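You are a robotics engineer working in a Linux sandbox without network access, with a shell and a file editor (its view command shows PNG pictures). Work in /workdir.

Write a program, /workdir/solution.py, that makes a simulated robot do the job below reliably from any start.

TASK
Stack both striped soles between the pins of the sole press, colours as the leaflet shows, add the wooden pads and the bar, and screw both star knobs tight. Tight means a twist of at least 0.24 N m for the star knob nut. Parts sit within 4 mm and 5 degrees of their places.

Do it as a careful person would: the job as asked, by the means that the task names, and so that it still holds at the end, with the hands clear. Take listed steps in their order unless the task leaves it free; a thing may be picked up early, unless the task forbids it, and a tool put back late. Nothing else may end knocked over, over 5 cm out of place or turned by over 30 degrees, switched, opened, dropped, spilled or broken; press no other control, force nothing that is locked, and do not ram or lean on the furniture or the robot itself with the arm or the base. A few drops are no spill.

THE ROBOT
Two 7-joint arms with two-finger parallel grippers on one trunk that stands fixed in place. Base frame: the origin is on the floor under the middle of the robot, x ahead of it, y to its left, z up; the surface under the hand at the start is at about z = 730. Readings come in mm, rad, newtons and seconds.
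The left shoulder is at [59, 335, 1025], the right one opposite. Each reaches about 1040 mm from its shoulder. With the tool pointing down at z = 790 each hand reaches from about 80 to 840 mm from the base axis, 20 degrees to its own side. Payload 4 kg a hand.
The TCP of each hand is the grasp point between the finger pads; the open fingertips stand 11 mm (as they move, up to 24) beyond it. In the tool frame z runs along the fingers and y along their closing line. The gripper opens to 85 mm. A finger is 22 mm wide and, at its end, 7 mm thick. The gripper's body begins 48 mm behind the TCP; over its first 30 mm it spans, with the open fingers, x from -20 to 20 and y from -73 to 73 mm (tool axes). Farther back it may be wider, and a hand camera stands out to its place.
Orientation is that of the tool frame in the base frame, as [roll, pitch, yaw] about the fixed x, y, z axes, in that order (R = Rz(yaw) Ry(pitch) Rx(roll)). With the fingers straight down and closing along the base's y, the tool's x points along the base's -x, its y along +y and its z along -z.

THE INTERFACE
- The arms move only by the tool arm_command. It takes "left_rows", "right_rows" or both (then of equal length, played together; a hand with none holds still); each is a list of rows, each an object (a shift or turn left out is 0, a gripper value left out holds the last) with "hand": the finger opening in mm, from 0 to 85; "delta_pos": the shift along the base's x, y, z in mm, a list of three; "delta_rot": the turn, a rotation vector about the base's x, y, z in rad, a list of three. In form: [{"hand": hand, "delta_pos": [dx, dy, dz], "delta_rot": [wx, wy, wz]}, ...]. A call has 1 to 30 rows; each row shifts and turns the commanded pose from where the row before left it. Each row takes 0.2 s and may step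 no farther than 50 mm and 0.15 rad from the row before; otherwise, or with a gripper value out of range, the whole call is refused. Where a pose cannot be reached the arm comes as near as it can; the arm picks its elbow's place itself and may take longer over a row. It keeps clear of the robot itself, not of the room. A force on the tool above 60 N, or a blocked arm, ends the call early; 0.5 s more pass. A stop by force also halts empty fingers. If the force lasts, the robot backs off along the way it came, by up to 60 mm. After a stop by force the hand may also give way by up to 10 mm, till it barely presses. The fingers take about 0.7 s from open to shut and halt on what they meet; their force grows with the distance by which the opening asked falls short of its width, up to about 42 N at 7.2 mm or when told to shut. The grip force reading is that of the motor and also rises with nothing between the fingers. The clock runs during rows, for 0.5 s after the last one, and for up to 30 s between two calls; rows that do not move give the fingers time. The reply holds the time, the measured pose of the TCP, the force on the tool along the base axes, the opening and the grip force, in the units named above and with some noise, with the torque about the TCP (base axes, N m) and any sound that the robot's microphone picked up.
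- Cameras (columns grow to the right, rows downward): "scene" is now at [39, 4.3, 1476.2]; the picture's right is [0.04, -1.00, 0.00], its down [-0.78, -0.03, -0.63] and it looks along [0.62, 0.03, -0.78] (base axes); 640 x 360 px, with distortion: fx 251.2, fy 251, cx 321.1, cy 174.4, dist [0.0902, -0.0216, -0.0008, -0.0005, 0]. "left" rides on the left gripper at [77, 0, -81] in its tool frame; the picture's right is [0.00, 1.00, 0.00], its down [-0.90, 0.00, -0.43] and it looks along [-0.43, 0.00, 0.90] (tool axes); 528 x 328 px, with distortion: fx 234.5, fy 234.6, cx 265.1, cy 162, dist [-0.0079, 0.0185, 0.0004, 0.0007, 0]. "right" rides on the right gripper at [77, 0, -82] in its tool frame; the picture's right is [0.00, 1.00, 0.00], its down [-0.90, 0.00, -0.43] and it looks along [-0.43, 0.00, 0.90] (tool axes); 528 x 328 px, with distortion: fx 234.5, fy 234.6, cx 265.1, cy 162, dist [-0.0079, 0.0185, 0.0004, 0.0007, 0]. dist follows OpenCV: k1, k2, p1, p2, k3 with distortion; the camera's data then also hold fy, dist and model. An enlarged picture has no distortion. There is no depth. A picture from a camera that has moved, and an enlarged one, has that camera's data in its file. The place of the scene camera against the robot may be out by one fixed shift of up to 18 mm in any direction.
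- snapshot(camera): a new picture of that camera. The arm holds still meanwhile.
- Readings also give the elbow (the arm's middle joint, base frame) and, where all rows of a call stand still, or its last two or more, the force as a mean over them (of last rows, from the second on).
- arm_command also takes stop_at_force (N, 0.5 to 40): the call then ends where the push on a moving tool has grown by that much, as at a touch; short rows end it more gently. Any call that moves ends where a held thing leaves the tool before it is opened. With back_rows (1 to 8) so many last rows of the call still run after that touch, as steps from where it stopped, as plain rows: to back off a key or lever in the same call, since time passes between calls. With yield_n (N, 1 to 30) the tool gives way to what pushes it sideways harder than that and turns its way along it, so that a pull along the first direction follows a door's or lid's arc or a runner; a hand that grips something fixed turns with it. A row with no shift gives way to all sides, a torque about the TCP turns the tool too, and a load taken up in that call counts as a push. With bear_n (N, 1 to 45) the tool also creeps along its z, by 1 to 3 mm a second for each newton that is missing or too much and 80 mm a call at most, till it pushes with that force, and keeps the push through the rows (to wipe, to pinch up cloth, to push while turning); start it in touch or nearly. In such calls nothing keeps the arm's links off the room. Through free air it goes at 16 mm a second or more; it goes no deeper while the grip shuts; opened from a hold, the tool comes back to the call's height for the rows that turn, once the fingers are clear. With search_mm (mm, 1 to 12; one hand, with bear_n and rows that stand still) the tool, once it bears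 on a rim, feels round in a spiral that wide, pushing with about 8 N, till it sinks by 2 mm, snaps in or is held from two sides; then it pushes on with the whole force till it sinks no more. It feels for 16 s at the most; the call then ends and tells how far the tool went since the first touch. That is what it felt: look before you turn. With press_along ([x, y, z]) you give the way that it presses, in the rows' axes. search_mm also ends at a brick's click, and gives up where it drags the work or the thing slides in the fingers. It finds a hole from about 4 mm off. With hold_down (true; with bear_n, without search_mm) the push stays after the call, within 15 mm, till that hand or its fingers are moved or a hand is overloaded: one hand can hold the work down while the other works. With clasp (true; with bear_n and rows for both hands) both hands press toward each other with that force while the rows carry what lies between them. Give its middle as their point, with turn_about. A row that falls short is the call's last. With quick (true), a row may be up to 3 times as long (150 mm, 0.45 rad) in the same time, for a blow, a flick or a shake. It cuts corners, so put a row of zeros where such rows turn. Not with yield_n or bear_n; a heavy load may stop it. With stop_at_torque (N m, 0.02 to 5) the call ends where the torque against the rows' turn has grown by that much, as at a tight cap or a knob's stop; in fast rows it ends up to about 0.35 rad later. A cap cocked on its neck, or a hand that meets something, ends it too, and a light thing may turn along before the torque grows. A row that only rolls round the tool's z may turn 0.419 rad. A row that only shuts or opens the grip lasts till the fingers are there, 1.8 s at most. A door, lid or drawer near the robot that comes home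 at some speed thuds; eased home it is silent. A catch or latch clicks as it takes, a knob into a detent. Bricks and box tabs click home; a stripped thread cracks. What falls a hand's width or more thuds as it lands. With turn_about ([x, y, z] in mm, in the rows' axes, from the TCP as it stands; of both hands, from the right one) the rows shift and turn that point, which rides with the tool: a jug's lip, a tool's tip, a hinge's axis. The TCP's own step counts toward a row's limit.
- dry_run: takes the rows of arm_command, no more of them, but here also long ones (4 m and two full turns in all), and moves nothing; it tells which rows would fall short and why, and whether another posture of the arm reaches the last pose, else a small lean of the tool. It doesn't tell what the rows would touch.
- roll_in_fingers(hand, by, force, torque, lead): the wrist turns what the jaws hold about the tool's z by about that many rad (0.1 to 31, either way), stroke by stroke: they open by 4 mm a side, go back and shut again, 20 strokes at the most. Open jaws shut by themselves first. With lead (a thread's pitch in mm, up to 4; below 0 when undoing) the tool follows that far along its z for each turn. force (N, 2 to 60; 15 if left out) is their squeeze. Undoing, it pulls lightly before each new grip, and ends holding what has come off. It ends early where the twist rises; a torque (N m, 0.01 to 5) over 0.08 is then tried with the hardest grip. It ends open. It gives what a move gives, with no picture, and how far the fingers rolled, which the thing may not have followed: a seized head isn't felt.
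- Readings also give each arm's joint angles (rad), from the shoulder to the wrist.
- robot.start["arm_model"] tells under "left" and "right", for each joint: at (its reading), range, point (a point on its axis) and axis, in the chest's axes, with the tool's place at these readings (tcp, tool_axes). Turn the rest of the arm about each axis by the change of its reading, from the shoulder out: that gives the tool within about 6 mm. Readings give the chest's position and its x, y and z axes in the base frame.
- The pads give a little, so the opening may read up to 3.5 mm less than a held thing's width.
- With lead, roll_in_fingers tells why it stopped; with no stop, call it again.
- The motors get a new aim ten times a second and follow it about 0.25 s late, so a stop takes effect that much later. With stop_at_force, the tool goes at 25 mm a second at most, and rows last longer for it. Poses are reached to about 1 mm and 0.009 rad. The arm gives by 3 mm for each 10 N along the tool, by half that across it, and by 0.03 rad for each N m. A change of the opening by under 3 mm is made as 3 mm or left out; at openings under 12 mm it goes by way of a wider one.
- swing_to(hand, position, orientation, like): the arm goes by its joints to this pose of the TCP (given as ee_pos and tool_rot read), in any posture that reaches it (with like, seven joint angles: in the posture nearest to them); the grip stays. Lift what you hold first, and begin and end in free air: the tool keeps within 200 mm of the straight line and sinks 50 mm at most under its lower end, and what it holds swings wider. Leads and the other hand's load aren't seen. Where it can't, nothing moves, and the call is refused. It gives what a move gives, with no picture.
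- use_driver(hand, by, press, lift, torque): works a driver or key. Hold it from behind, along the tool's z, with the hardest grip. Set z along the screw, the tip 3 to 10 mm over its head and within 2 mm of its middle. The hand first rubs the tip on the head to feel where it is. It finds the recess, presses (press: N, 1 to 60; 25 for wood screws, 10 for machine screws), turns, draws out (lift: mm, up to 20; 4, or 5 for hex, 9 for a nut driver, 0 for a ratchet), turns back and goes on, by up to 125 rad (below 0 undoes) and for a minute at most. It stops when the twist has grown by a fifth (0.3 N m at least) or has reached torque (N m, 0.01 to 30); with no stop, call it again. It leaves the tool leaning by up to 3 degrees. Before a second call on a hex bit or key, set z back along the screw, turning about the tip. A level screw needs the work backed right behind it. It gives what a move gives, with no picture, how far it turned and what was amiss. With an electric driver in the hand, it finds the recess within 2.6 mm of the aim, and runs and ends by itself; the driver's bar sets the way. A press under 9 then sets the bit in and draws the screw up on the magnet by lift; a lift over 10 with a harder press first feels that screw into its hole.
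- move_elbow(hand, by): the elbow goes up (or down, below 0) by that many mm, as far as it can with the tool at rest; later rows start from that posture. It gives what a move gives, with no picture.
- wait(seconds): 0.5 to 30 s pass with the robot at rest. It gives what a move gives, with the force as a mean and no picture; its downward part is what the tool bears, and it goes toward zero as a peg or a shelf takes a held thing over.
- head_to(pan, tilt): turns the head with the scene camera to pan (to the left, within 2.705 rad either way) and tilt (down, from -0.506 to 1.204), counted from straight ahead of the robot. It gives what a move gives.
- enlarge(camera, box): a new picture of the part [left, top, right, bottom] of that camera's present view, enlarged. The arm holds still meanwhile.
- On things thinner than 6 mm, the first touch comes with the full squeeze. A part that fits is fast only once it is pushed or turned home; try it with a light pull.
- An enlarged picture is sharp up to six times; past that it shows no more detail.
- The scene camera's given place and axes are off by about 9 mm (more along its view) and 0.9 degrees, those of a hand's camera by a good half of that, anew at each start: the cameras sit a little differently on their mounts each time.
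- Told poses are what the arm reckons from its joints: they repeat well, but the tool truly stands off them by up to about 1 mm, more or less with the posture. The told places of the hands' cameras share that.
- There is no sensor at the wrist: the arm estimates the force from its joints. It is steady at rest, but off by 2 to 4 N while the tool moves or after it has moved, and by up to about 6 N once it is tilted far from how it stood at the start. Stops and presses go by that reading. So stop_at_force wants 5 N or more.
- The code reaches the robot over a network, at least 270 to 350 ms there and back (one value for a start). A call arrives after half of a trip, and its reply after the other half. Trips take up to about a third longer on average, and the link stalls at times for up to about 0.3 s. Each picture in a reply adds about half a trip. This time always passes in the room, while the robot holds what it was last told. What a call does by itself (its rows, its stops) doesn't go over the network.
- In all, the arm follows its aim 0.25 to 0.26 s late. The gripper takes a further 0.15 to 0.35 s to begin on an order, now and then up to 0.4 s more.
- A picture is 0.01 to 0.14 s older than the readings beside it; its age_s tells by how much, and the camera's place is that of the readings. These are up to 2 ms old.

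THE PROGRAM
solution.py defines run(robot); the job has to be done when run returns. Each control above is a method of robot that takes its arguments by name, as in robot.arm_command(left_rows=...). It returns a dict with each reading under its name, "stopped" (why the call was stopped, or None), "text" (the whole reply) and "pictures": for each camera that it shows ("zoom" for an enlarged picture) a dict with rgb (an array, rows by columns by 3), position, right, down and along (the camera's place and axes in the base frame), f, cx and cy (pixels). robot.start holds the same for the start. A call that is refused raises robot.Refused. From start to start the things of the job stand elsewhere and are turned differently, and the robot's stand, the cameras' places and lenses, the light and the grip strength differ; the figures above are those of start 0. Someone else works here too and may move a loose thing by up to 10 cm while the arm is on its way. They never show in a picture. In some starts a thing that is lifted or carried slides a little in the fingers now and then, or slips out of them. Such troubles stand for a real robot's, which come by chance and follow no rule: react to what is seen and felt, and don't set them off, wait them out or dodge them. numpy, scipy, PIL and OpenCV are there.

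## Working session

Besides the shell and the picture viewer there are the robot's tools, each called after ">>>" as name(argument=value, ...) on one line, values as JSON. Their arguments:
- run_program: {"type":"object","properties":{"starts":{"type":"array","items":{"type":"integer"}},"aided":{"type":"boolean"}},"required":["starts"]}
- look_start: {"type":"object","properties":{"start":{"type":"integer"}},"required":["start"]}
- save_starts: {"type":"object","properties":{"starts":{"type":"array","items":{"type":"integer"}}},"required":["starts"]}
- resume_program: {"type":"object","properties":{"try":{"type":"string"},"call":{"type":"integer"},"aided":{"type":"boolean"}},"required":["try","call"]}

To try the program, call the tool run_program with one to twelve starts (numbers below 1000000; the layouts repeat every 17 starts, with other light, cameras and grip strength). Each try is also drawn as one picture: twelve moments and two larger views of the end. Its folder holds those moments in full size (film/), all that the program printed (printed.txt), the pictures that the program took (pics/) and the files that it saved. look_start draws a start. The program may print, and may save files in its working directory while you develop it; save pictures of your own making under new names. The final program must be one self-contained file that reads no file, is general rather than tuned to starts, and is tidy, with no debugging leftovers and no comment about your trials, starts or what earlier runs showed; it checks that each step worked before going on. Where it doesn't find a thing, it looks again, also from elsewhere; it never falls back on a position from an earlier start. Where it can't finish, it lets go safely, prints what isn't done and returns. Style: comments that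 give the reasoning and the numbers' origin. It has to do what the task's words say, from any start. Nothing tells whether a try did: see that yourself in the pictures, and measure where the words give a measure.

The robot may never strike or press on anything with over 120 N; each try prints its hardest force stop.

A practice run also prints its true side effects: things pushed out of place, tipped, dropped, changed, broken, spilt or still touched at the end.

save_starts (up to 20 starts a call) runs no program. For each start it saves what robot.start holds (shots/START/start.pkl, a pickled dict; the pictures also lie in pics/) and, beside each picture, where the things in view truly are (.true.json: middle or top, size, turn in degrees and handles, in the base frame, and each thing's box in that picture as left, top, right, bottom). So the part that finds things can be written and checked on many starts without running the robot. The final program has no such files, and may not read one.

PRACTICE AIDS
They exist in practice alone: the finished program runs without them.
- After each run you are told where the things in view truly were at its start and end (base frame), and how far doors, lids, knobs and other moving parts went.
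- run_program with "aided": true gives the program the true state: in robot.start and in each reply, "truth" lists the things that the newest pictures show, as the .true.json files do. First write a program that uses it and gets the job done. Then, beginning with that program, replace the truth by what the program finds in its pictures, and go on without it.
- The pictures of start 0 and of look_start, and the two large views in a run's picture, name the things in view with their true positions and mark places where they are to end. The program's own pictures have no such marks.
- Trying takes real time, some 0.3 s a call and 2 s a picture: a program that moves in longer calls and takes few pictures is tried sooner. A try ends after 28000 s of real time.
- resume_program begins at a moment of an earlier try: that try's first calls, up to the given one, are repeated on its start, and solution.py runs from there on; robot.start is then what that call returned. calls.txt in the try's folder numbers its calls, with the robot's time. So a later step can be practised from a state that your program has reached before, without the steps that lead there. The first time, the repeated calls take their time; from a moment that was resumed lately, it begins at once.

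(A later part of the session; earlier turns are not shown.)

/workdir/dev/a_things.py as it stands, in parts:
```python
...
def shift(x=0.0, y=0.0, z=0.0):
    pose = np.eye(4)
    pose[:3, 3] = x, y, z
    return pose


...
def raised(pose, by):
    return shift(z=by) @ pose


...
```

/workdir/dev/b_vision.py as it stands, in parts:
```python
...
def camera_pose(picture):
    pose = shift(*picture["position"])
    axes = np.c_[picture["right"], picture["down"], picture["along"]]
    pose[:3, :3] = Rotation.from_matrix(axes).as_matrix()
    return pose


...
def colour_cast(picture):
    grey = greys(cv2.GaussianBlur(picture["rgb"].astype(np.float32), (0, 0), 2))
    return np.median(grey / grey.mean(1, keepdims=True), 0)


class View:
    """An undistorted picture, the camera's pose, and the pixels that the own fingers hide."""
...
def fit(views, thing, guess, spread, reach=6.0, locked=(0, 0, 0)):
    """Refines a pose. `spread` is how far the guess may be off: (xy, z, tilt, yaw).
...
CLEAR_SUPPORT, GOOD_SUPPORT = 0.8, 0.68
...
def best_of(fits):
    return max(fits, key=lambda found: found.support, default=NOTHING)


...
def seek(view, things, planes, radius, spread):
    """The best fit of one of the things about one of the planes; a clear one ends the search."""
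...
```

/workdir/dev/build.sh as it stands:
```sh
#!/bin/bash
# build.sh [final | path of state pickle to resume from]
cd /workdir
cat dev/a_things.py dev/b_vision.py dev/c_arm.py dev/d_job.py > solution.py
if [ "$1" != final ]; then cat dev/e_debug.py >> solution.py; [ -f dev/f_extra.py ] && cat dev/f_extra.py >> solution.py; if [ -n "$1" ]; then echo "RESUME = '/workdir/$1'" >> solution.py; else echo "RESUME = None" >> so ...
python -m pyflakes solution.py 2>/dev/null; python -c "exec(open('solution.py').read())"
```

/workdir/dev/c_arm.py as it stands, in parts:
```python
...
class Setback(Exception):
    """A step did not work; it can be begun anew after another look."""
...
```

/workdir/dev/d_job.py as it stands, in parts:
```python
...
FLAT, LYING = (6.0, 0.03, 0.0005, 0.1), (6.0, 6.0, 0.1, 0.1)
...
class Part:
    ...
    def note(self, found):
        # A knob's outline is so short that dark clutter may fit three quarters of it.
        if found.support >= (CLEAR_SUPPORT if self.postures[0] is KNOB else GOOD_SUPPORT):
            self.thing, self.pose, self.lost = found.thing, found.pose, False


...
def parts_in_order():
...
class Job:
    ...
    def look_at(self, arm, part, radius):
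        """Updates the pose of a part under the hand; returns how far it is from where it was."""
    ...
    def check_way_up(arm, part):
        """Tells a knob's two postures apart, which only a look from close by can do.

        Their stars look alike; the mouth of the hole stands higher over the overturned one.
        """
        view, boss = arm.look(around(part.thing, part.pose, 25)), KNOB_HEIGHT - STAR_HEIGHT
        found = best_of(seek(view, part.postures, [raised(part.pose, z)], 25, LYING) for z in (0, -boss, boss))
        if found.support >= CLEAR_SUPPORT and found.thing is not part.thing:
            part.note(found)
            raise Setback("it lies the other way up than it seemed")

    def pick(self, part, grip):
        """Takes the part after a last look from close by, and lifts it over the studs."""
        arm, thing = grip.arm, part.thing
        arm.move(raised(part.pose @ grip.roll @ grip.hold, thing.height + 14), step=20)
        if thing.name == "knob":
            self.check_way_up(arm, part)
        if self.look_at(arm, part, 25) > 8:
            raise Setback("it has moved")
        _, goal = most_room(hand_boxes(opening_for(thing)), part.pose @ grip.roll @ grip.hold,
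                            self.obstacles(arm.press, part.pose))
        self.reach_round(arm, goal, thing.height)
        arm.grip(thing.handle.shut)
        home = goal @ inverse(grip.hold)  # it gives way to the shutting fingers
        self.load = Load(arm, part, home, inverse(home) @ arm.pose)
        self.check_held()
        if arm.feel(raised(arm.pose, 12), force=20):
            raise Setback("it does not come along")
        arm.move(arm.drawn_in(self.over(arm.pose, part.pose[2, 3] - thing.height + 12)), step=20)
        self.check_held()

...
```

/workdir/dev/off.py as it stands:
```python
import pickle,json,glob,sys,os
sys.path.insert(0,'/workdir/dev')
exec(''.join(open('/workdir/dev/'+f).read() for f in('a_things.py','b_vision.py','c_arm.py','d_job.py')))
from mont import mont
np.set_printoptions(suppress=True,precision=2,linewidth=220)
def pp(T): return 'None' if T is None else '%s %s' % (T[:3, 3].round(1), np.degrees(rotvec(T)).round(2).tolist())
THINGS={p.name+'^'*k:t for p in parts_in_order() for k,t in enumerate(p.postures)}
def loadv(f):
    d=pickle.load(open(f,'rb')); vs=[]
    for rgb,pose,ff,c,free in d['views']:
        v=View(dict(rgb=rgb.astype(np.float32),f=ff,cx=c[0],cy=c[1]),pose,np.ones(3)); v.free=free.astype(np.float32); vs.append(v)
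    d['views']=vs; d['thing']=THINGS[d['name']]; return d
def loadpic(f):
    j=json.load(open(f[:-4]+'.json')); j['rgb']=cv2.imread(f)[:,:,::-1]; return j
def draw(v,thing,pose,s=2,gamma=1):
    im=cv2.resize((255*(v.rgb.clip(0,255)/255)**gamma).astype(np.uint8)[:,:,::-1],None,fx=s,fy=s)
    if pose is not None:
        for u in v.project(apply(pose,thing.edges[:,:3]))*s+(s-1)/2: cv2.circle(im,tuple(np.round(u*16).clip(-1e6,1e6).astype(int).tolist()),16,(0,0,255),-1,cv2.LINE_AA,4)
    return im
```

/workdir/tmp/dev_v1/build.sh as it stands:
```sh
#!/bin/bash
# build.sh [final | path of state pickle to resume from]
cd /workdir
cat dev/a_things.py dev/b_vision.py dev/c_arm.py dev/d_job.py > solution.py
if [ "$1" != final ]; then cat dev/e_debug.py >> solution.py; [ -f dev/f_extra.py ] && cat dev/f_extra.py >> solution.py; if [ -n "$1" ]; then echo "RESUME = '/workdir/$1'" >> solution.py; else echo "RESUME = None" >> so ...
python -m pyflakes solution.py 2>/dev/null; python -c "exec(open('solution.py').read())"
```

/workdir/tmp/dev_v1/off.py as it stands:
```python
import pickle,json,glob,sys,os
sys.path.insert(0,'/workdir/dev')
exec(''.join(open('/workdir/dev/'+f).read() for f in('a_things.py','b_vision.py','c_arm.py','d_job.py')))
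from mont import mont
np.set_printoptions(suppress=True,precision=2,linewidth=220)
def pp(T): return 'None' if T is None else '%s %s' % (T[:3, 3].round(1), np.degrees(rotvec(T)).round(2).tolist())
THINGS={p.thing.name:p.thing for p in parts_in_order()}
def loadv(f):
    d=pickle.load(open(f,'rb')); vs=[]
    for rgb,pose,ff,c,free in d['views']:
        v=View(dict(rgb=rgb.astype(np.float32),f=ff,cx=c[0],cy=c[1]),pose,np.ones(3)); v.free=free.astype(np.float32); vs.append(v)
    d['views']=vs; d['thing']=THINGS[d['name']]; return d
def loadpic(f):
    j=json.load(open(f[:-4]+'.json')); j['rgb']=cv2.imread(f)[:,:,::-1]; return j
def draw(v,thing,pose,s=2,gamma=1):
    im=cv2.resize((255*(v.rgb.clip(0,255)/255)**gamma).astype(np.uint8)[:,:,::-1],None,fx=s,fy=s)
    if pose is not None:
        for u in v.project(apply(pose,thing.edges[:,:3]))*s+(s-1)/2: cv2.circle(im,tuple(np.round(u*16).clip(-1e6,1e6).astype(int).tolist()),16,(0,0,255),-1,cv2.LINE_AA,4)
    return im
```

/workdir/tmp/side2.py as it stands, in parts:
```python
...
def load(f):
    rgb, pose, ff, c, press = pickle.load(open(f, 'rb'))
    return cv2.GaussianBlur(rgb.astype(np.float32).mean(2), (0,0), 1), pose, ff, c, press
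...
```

View /workdir/tmp/all.png

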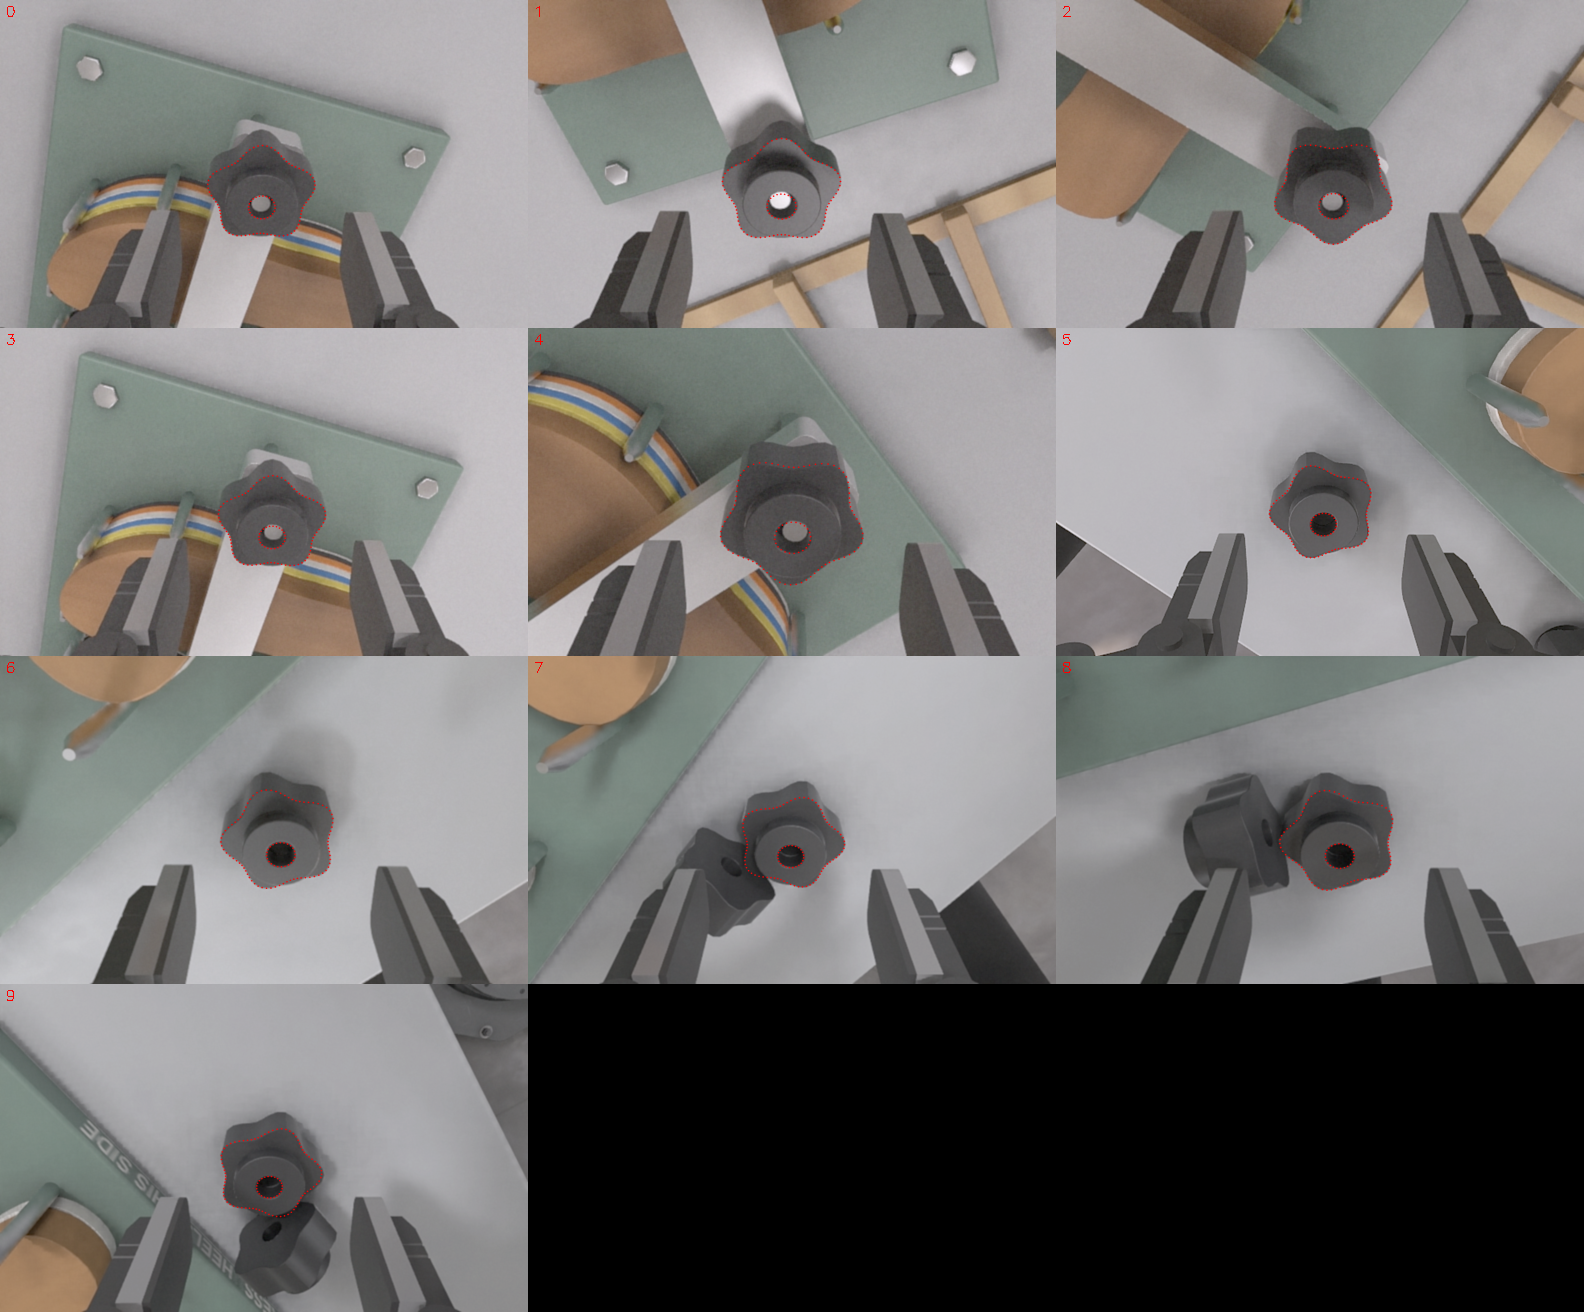

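```bash
cd /workdir; python - <<'E'
p='dev/d_job.py'; s=open(p).read()
s=s.replace('''        found = best_of(seek(view, part.postures, [raised(part.pose, z)], 25, LYING) for z in (0, -boss, boss))
        if found.support >= CLEAR_SUPPORT and found.thing is not part.thing:
            part.note(found)
''','''        found = best_of(fit([view], thing, raised(part.pose, z), LYING)
                        for thing in part.postures for z in (0, -boss, boss))
        if found.support >= GOOD_SUPPORT and found.thing is not part.thing:
            part.thing, part.pose = found.thing, found.pose
''')
s=s.replace('''        if thing.name == "knob":
            self.check_way_up(arm, part)
        if self.look_at(arm, part, 25) > 8:
            raise Setback("it has moved")
''','''        if self.look_at(arm, part, 25) > 8:
            raise Setback("it has moved")
        if thing.name == "knob":
            self.check_way_up(arm, part)
''')
open(p,'w').write(s)
E
cat > dev/t_knob2.py <<'E'
import sys,time; sys.path.insert(0,'/workdir/dev')
from off import *
class A:
    def __init__(s,v,press): s.v=v; s.press=press
    def look(s,*a): return s.v
class J(Job):
    def __init__(s): s.parts=[]
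bad=n=0
for R,k,f,over,pose in pickle.load(open(sys.argv[1],'rb')):
    if pose[2,3]>830 or (R.endswith('140') and k==294): continue
    p=loadpic(f); v=View(p,camera_pose(p),colour_cast(loadpic(R+'/pics/000_left.png')))
    arm=A(v,shift(500,0,pose[2,3]-(9 if pose[2,3]<800 else 86)))
    for assumed in (0,1):
      for rep in range(2):
        part=parts_in_order()[-1]; part.thing=part.postures[assumed]
        part.pose=pose@shift(*np.random.randn(2)*2)
        why=''
        try:
            d=J().look_at(arm,part,25)
            if d>8: raise Setback('moved %.1f'%d)
            Job.check_way_up(arm,part)
        except Setback as e: why=e
        n+=1
        if part.thing.overturned!=over: bad+=1; print('WRONG',R,k,over,assumed,why)
print(n,bad)
E
(python dev/t_knob2.py tmp/k1.pkl > tmp/c1.txt 2>&1 &  python dev/t_knob2.py tmp/k2.pkl > tmp/c2.txt 2>&1; wait); cat tmp/c1.txt tmp/c2.txt
```

```text
WRONG runs/042_start134 316 False 1 moved 9.3
WRONG runs/042_start134 316 False 1 moved 9.3
WRONG runs/042_start134 341 False 1 moved 11.0
WRONG runs/042_start134 341 False 1 moved 11.0
WRONG runs/042_start135 386 False 1 moved 10.8
WRONG runs/042_start135 386 False 1 moved 10.8
WRONG runs/042_start135 409 False 1 moved 8.7
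WRONG runs/042_start135 409 False 1 moved 8.6
WRONG runs/042_start136 323 False 1 moved 9.7
WRONG runs/042_start136 323 False 1 moved 9.7
WRONG runs/042_start136 347 False 1 moved 11.2
WRONG runs/042_start136 347 False 1 moved 11.1
WRONG runs/042_start137 311 False 1 moved 9.9
WRONG runs/042_start137 334 False 1 it is not where it was
WRONG runs/042_start137 334 False 1 it is not where it was
WRONG runs/042_start138 312 False 1 moved 8.7
WRONG runs/042_start138 312 False 1 moved 8.9
WRONG runs/042_start138 337 False 1 moved 8.2
WRONG runs/042_start138 337 False 1 moved 8.0
WRONG runs/042_start139 307 False 1 moved 9.3
WRONG runs/042_start139 307 False 1 moved 9.5
WRONG runs/042_start139 342 False 1 moved 9.4
WRONG runs/042_start139 342 False 1 moved 9.4
WRONG runs/042_start140 346 False 1 moved 10.5
WRONG runs/042_start140 346 False 1 moved 10.6
WRONG runs/042_start141 314 False 1 moved 10.2
WRONG runs/042_start141 314 False 1 moved 10.2
WRONG runs/042_start142 312 False 1 moved 10.7
WRONG runs/042_start143 305 False 1 moved 9.3
WRONG runs/042_start143 305 False 1 moved 9.4
WRONG runs/042_start144 313 False 1 moved 10.9
WRONG runs/042_start144 336 False 1 moved 9.2
WRONG runs/042_start144 336 False 1 moved 9.2
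WRONG runs/042_start145 313 False 1 moved 8.0
WRONG runs/042_start145 313 False 1 moved 11.2
WRONG runs/042_start145 336 False 1 moved 10.7
WRONG runs/037_start13 257 True 0 moved 8.0
WRONG runs/037_start13 257 True 0 moved 8.1
WRONG runs/037_start13 295 False 1 moved 11.0
WRONG runs/037_start13 295 False 1 moved 11.1
WRONG runs/037_start13 332 True 0 it is not where it was
WRONG runs/037_start7 228 False 1 moved 9.6
WRONG runs/037_start7 336 True 0 it is not where it was
WRONG runs/037_start7 346 True 0 moved 8.1
WRONG runs/037_start7 346 True 0 moved 8.0
152 45
WRONG runs/041_start122 309 False 1 moved 9.4
WRONG runs/041_start122 333 False 1 moved 10.7
WRONG runs/041_start122 333 False 1 moved 10.7
WRONG runs/041_start123 328 False 1 moved 11.0
WRONG runs/041_start123 328 False 1 moved 11.0
WRONG runs/041_start123 351 False 1 moved 10.6
WRONG runs/041_start124 307 False 1 moved 10.6
WRONG runs/041_start124 330 False 1 moved 10.9
WRONG runs/041_start124 330 False 1 moved 10.9
WRONG runs/041_start125 331 False 1 moved 11.0
WRONG runs/041_start125 331 False 1 moved 11.1
WRONG runs/041_start127 314 False 1 moved 9.5
WRONG runs/041_start127 314 False 1 moved 9.5
WRONG runs/041_start128 310 False 1 moved 10.7
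WRONG runs/041_start128 310 False 1 moved 10.7
WRONG runs/041_start129 318 False 1 moved 9.5
WRONG runs/041_start129 318 False 1 moved 9.6
WRONG runs/041_start129 341 False 1 moved 9.7
WRONG runs/041_start129 341 False 1 moved 9.6
WRONG runs/041_start130 314 False 1 moved 9.7
WRONG runs/041_start130 314 False 1 moved 9.5
WRONG runs/041_start130 338 False 1 moved 9.2
WRONG runs/041_start130 338 False 1 moved 9.2
WRONG runs/041_start131 340 False 1 moved 11.2
WRONG runs/041_start131 340 False 1 moved 11.2
WRONG runs/041_start132 315 False 1 moved 10.7
WRONG runs/041_start133 323 False 1 moved 9.0
WRONG runs/041_start133 323 False 1 moved 9.0
WRONG runs/041_start133 347 False 1 moved 9.6
WRONG runs/041_start133 347 False 1 moved 9.5
WRONG runs/040_start105 321 False 1 moved 10.0
WRONG runs/040_start105 345 False 1 moved 11.0
WRONG runs/040_start105 345 False 1 moved 11.0
WRONG runs/040_start114 321 False 1 moved 9.9
WRONG runs/040_start114 321 False 1 moved 10.0
WRONG runs/040_start115 325 False 1 moved 10.8
WRONG runs/040_start115 325 False 1 moved 10.7
WRONG runs/040_start115 350 False 1 moved 10.7
WRONG runs/040_start115 350 False 1 moved 10.7
WRONG runs/040_start116 353 False 1 moved 9.8
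WRONG runs/040_start117 340 False 1 moved 9.2
WRONG runs/040_start117 340 False 1 moved 9.2
WRONG runs/040_start118 348 False 1 moved 8.7
WRONG runs/040_start118 348 False 1 moved 9.0
WRONG runs/040_start118 371 False 1 moved 9.8
WRONG runs/040_start118 371 False 1 moved 9.8
WRONG runs/040_start119 319 False 1 moved 9.3
WRONG runs/040_start119 319 False 1 moved 9.3
WRONG runs/040_start120 309 False 1 moved 9.2
WRONG runs/040_start121 309 False 1 moved 9.6
WRONG runs/040_start121 333 False 1 moved 8.8
WRONG runs/040_start24 315 False 1 moved 9.5
WRONG runs/040_start30 327 False 1 moved 10.7
WRONG runs/040_start30 349 False 1 moved 9.8
188 54
```

```bash
cd /workdir; python - <<'E'
p='dev/d_job.py'; s=open(p).read()
s=s.replace('''        if self.look_at(arm, part, 25) > 8:
            raise Setback("it has moved")
        if thing.name == "knob":
            self.check_way_up(arm, part)
''','''        if thing.name == "knob":
            self.check_way_up(arm, part)
        if self.look_at(arm, part, 25) > 8:
            raise Setback("it has moved")
''')
s=s.replace('''        found = best_of(fit([view], thing, raised(part.pose, z), LYING)
                        for thing in part.postures for z in (0, -boss, boss))
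''','''        guesses = [raised(part.pose, z) for z in (0, -boss, boss)]
        found = best_of([fit([view], thing, guess, LYING) for thing in part.postures for guess in guesses]
                        + [seek(view, part.postures, [guess], 25, LYING) for guess in guesses])
''')
open(p,'w').write(s)
p='dev/t_knob2.py'; s=open(p).read()
s=s.replace('''            d=J().look_at(arm,part,25)
            if d>8: raise Setback('moved %.1f'%d)
            Job.check_way_up(arm,part)
''','''            Job.check_way_up(arm,part)
''').replace("pose@shift(*np.random.randn(2)*2)","pose@shift(*np.random.randn(3)*[2,2,3]*(1+rep))")
open(p,'w').write(s)
E
(python dev/t_knob2.py tmp/k1.pkl > tmp/c1.txt 2>&1 &  python dev/t_knob2.py tmp/k2.pkl > tmp/c2.txt 2>&1; wait); cat tmp/c1.txt tmp/c2.txt
```

```text
WRONG runs/037_start7 346 True 0 
152 1
188 0
```

```bash
cd /workdir; dev/build.sh final; awk 'length>120' solution.py; python -c "import ast;ast.parse(open('solution.py').read())"; cp solution.py keep/final_043.py; diff keep/final_042.py solution.py
```

```text
779,781c779,781
<         The mount is off by up to 7 mm. That error turns with the hand, while the press stands
<         still; the turns show it sideways, the tilts along the hand. From 235 mm, the whole plate
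<         is in view at every turn.
---
>         The mount is off by some 5 mm, and by up to 20 along its view. That error turns with the
>         hand, while the press stands still; the turns show it sideways, the tilts along the hand.
>         From 235 mm, the whole plate is in view at every turn.
790c790
<             found = seek(view, [PRESS], [press], 40, (8, 8, 0.03, 0.05))
---
>             found = seek(view, [PRESS], [raised(press, z) for z in (0, -15, 15)], 40, (8, 12, 0.03, 0.05))
802c802
<             return np.r_[np.ravel(errors), steps / [5, 5, 5, 0.01, 0.01, 0.01, 50, 50, 1, 0.002, 0.002, 1]]
---
>             return np.r_[np.ravel(errors), steps / [5, 5, 8, 0.01, 0.01, 0.01, 50, 50, 1, 0.002, 0.002, 1]]
1099a1100,1113
>     @staticmethod
>     def check_way_up(arm, part):
>         """Tells a knob's two postures apart, which only a look from close by can do.
> 
>         Their stars look alike; the mouth of the hole stands higher over the overturned one.
>         """
>         view, boss = arm.look(around(part.thing, part.pose, 25)), KNOB_HEIGHT - STAR_HEIGHT
>         guesses = [raised(part.pose, z) for z in (0, -boss, boss)]
>         found = best_of([fit([view], thing, guess, LYING) for thing in part.postures for guess in guesses]
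>                         + [seek(view, part.postures, [guess], 25, LYING) for guess in guesses])
>         if found.support >= GOOD_SUPPORT and found.thing is not part.thing:
>             part.thing, part.pose = found.thing, found.pose
>             raise Setback("it lies the other way up than it seemed")
> 
1103a1118,1119
>         if thing.name == "knob":
>             self.check_way_up(arm, part)
```

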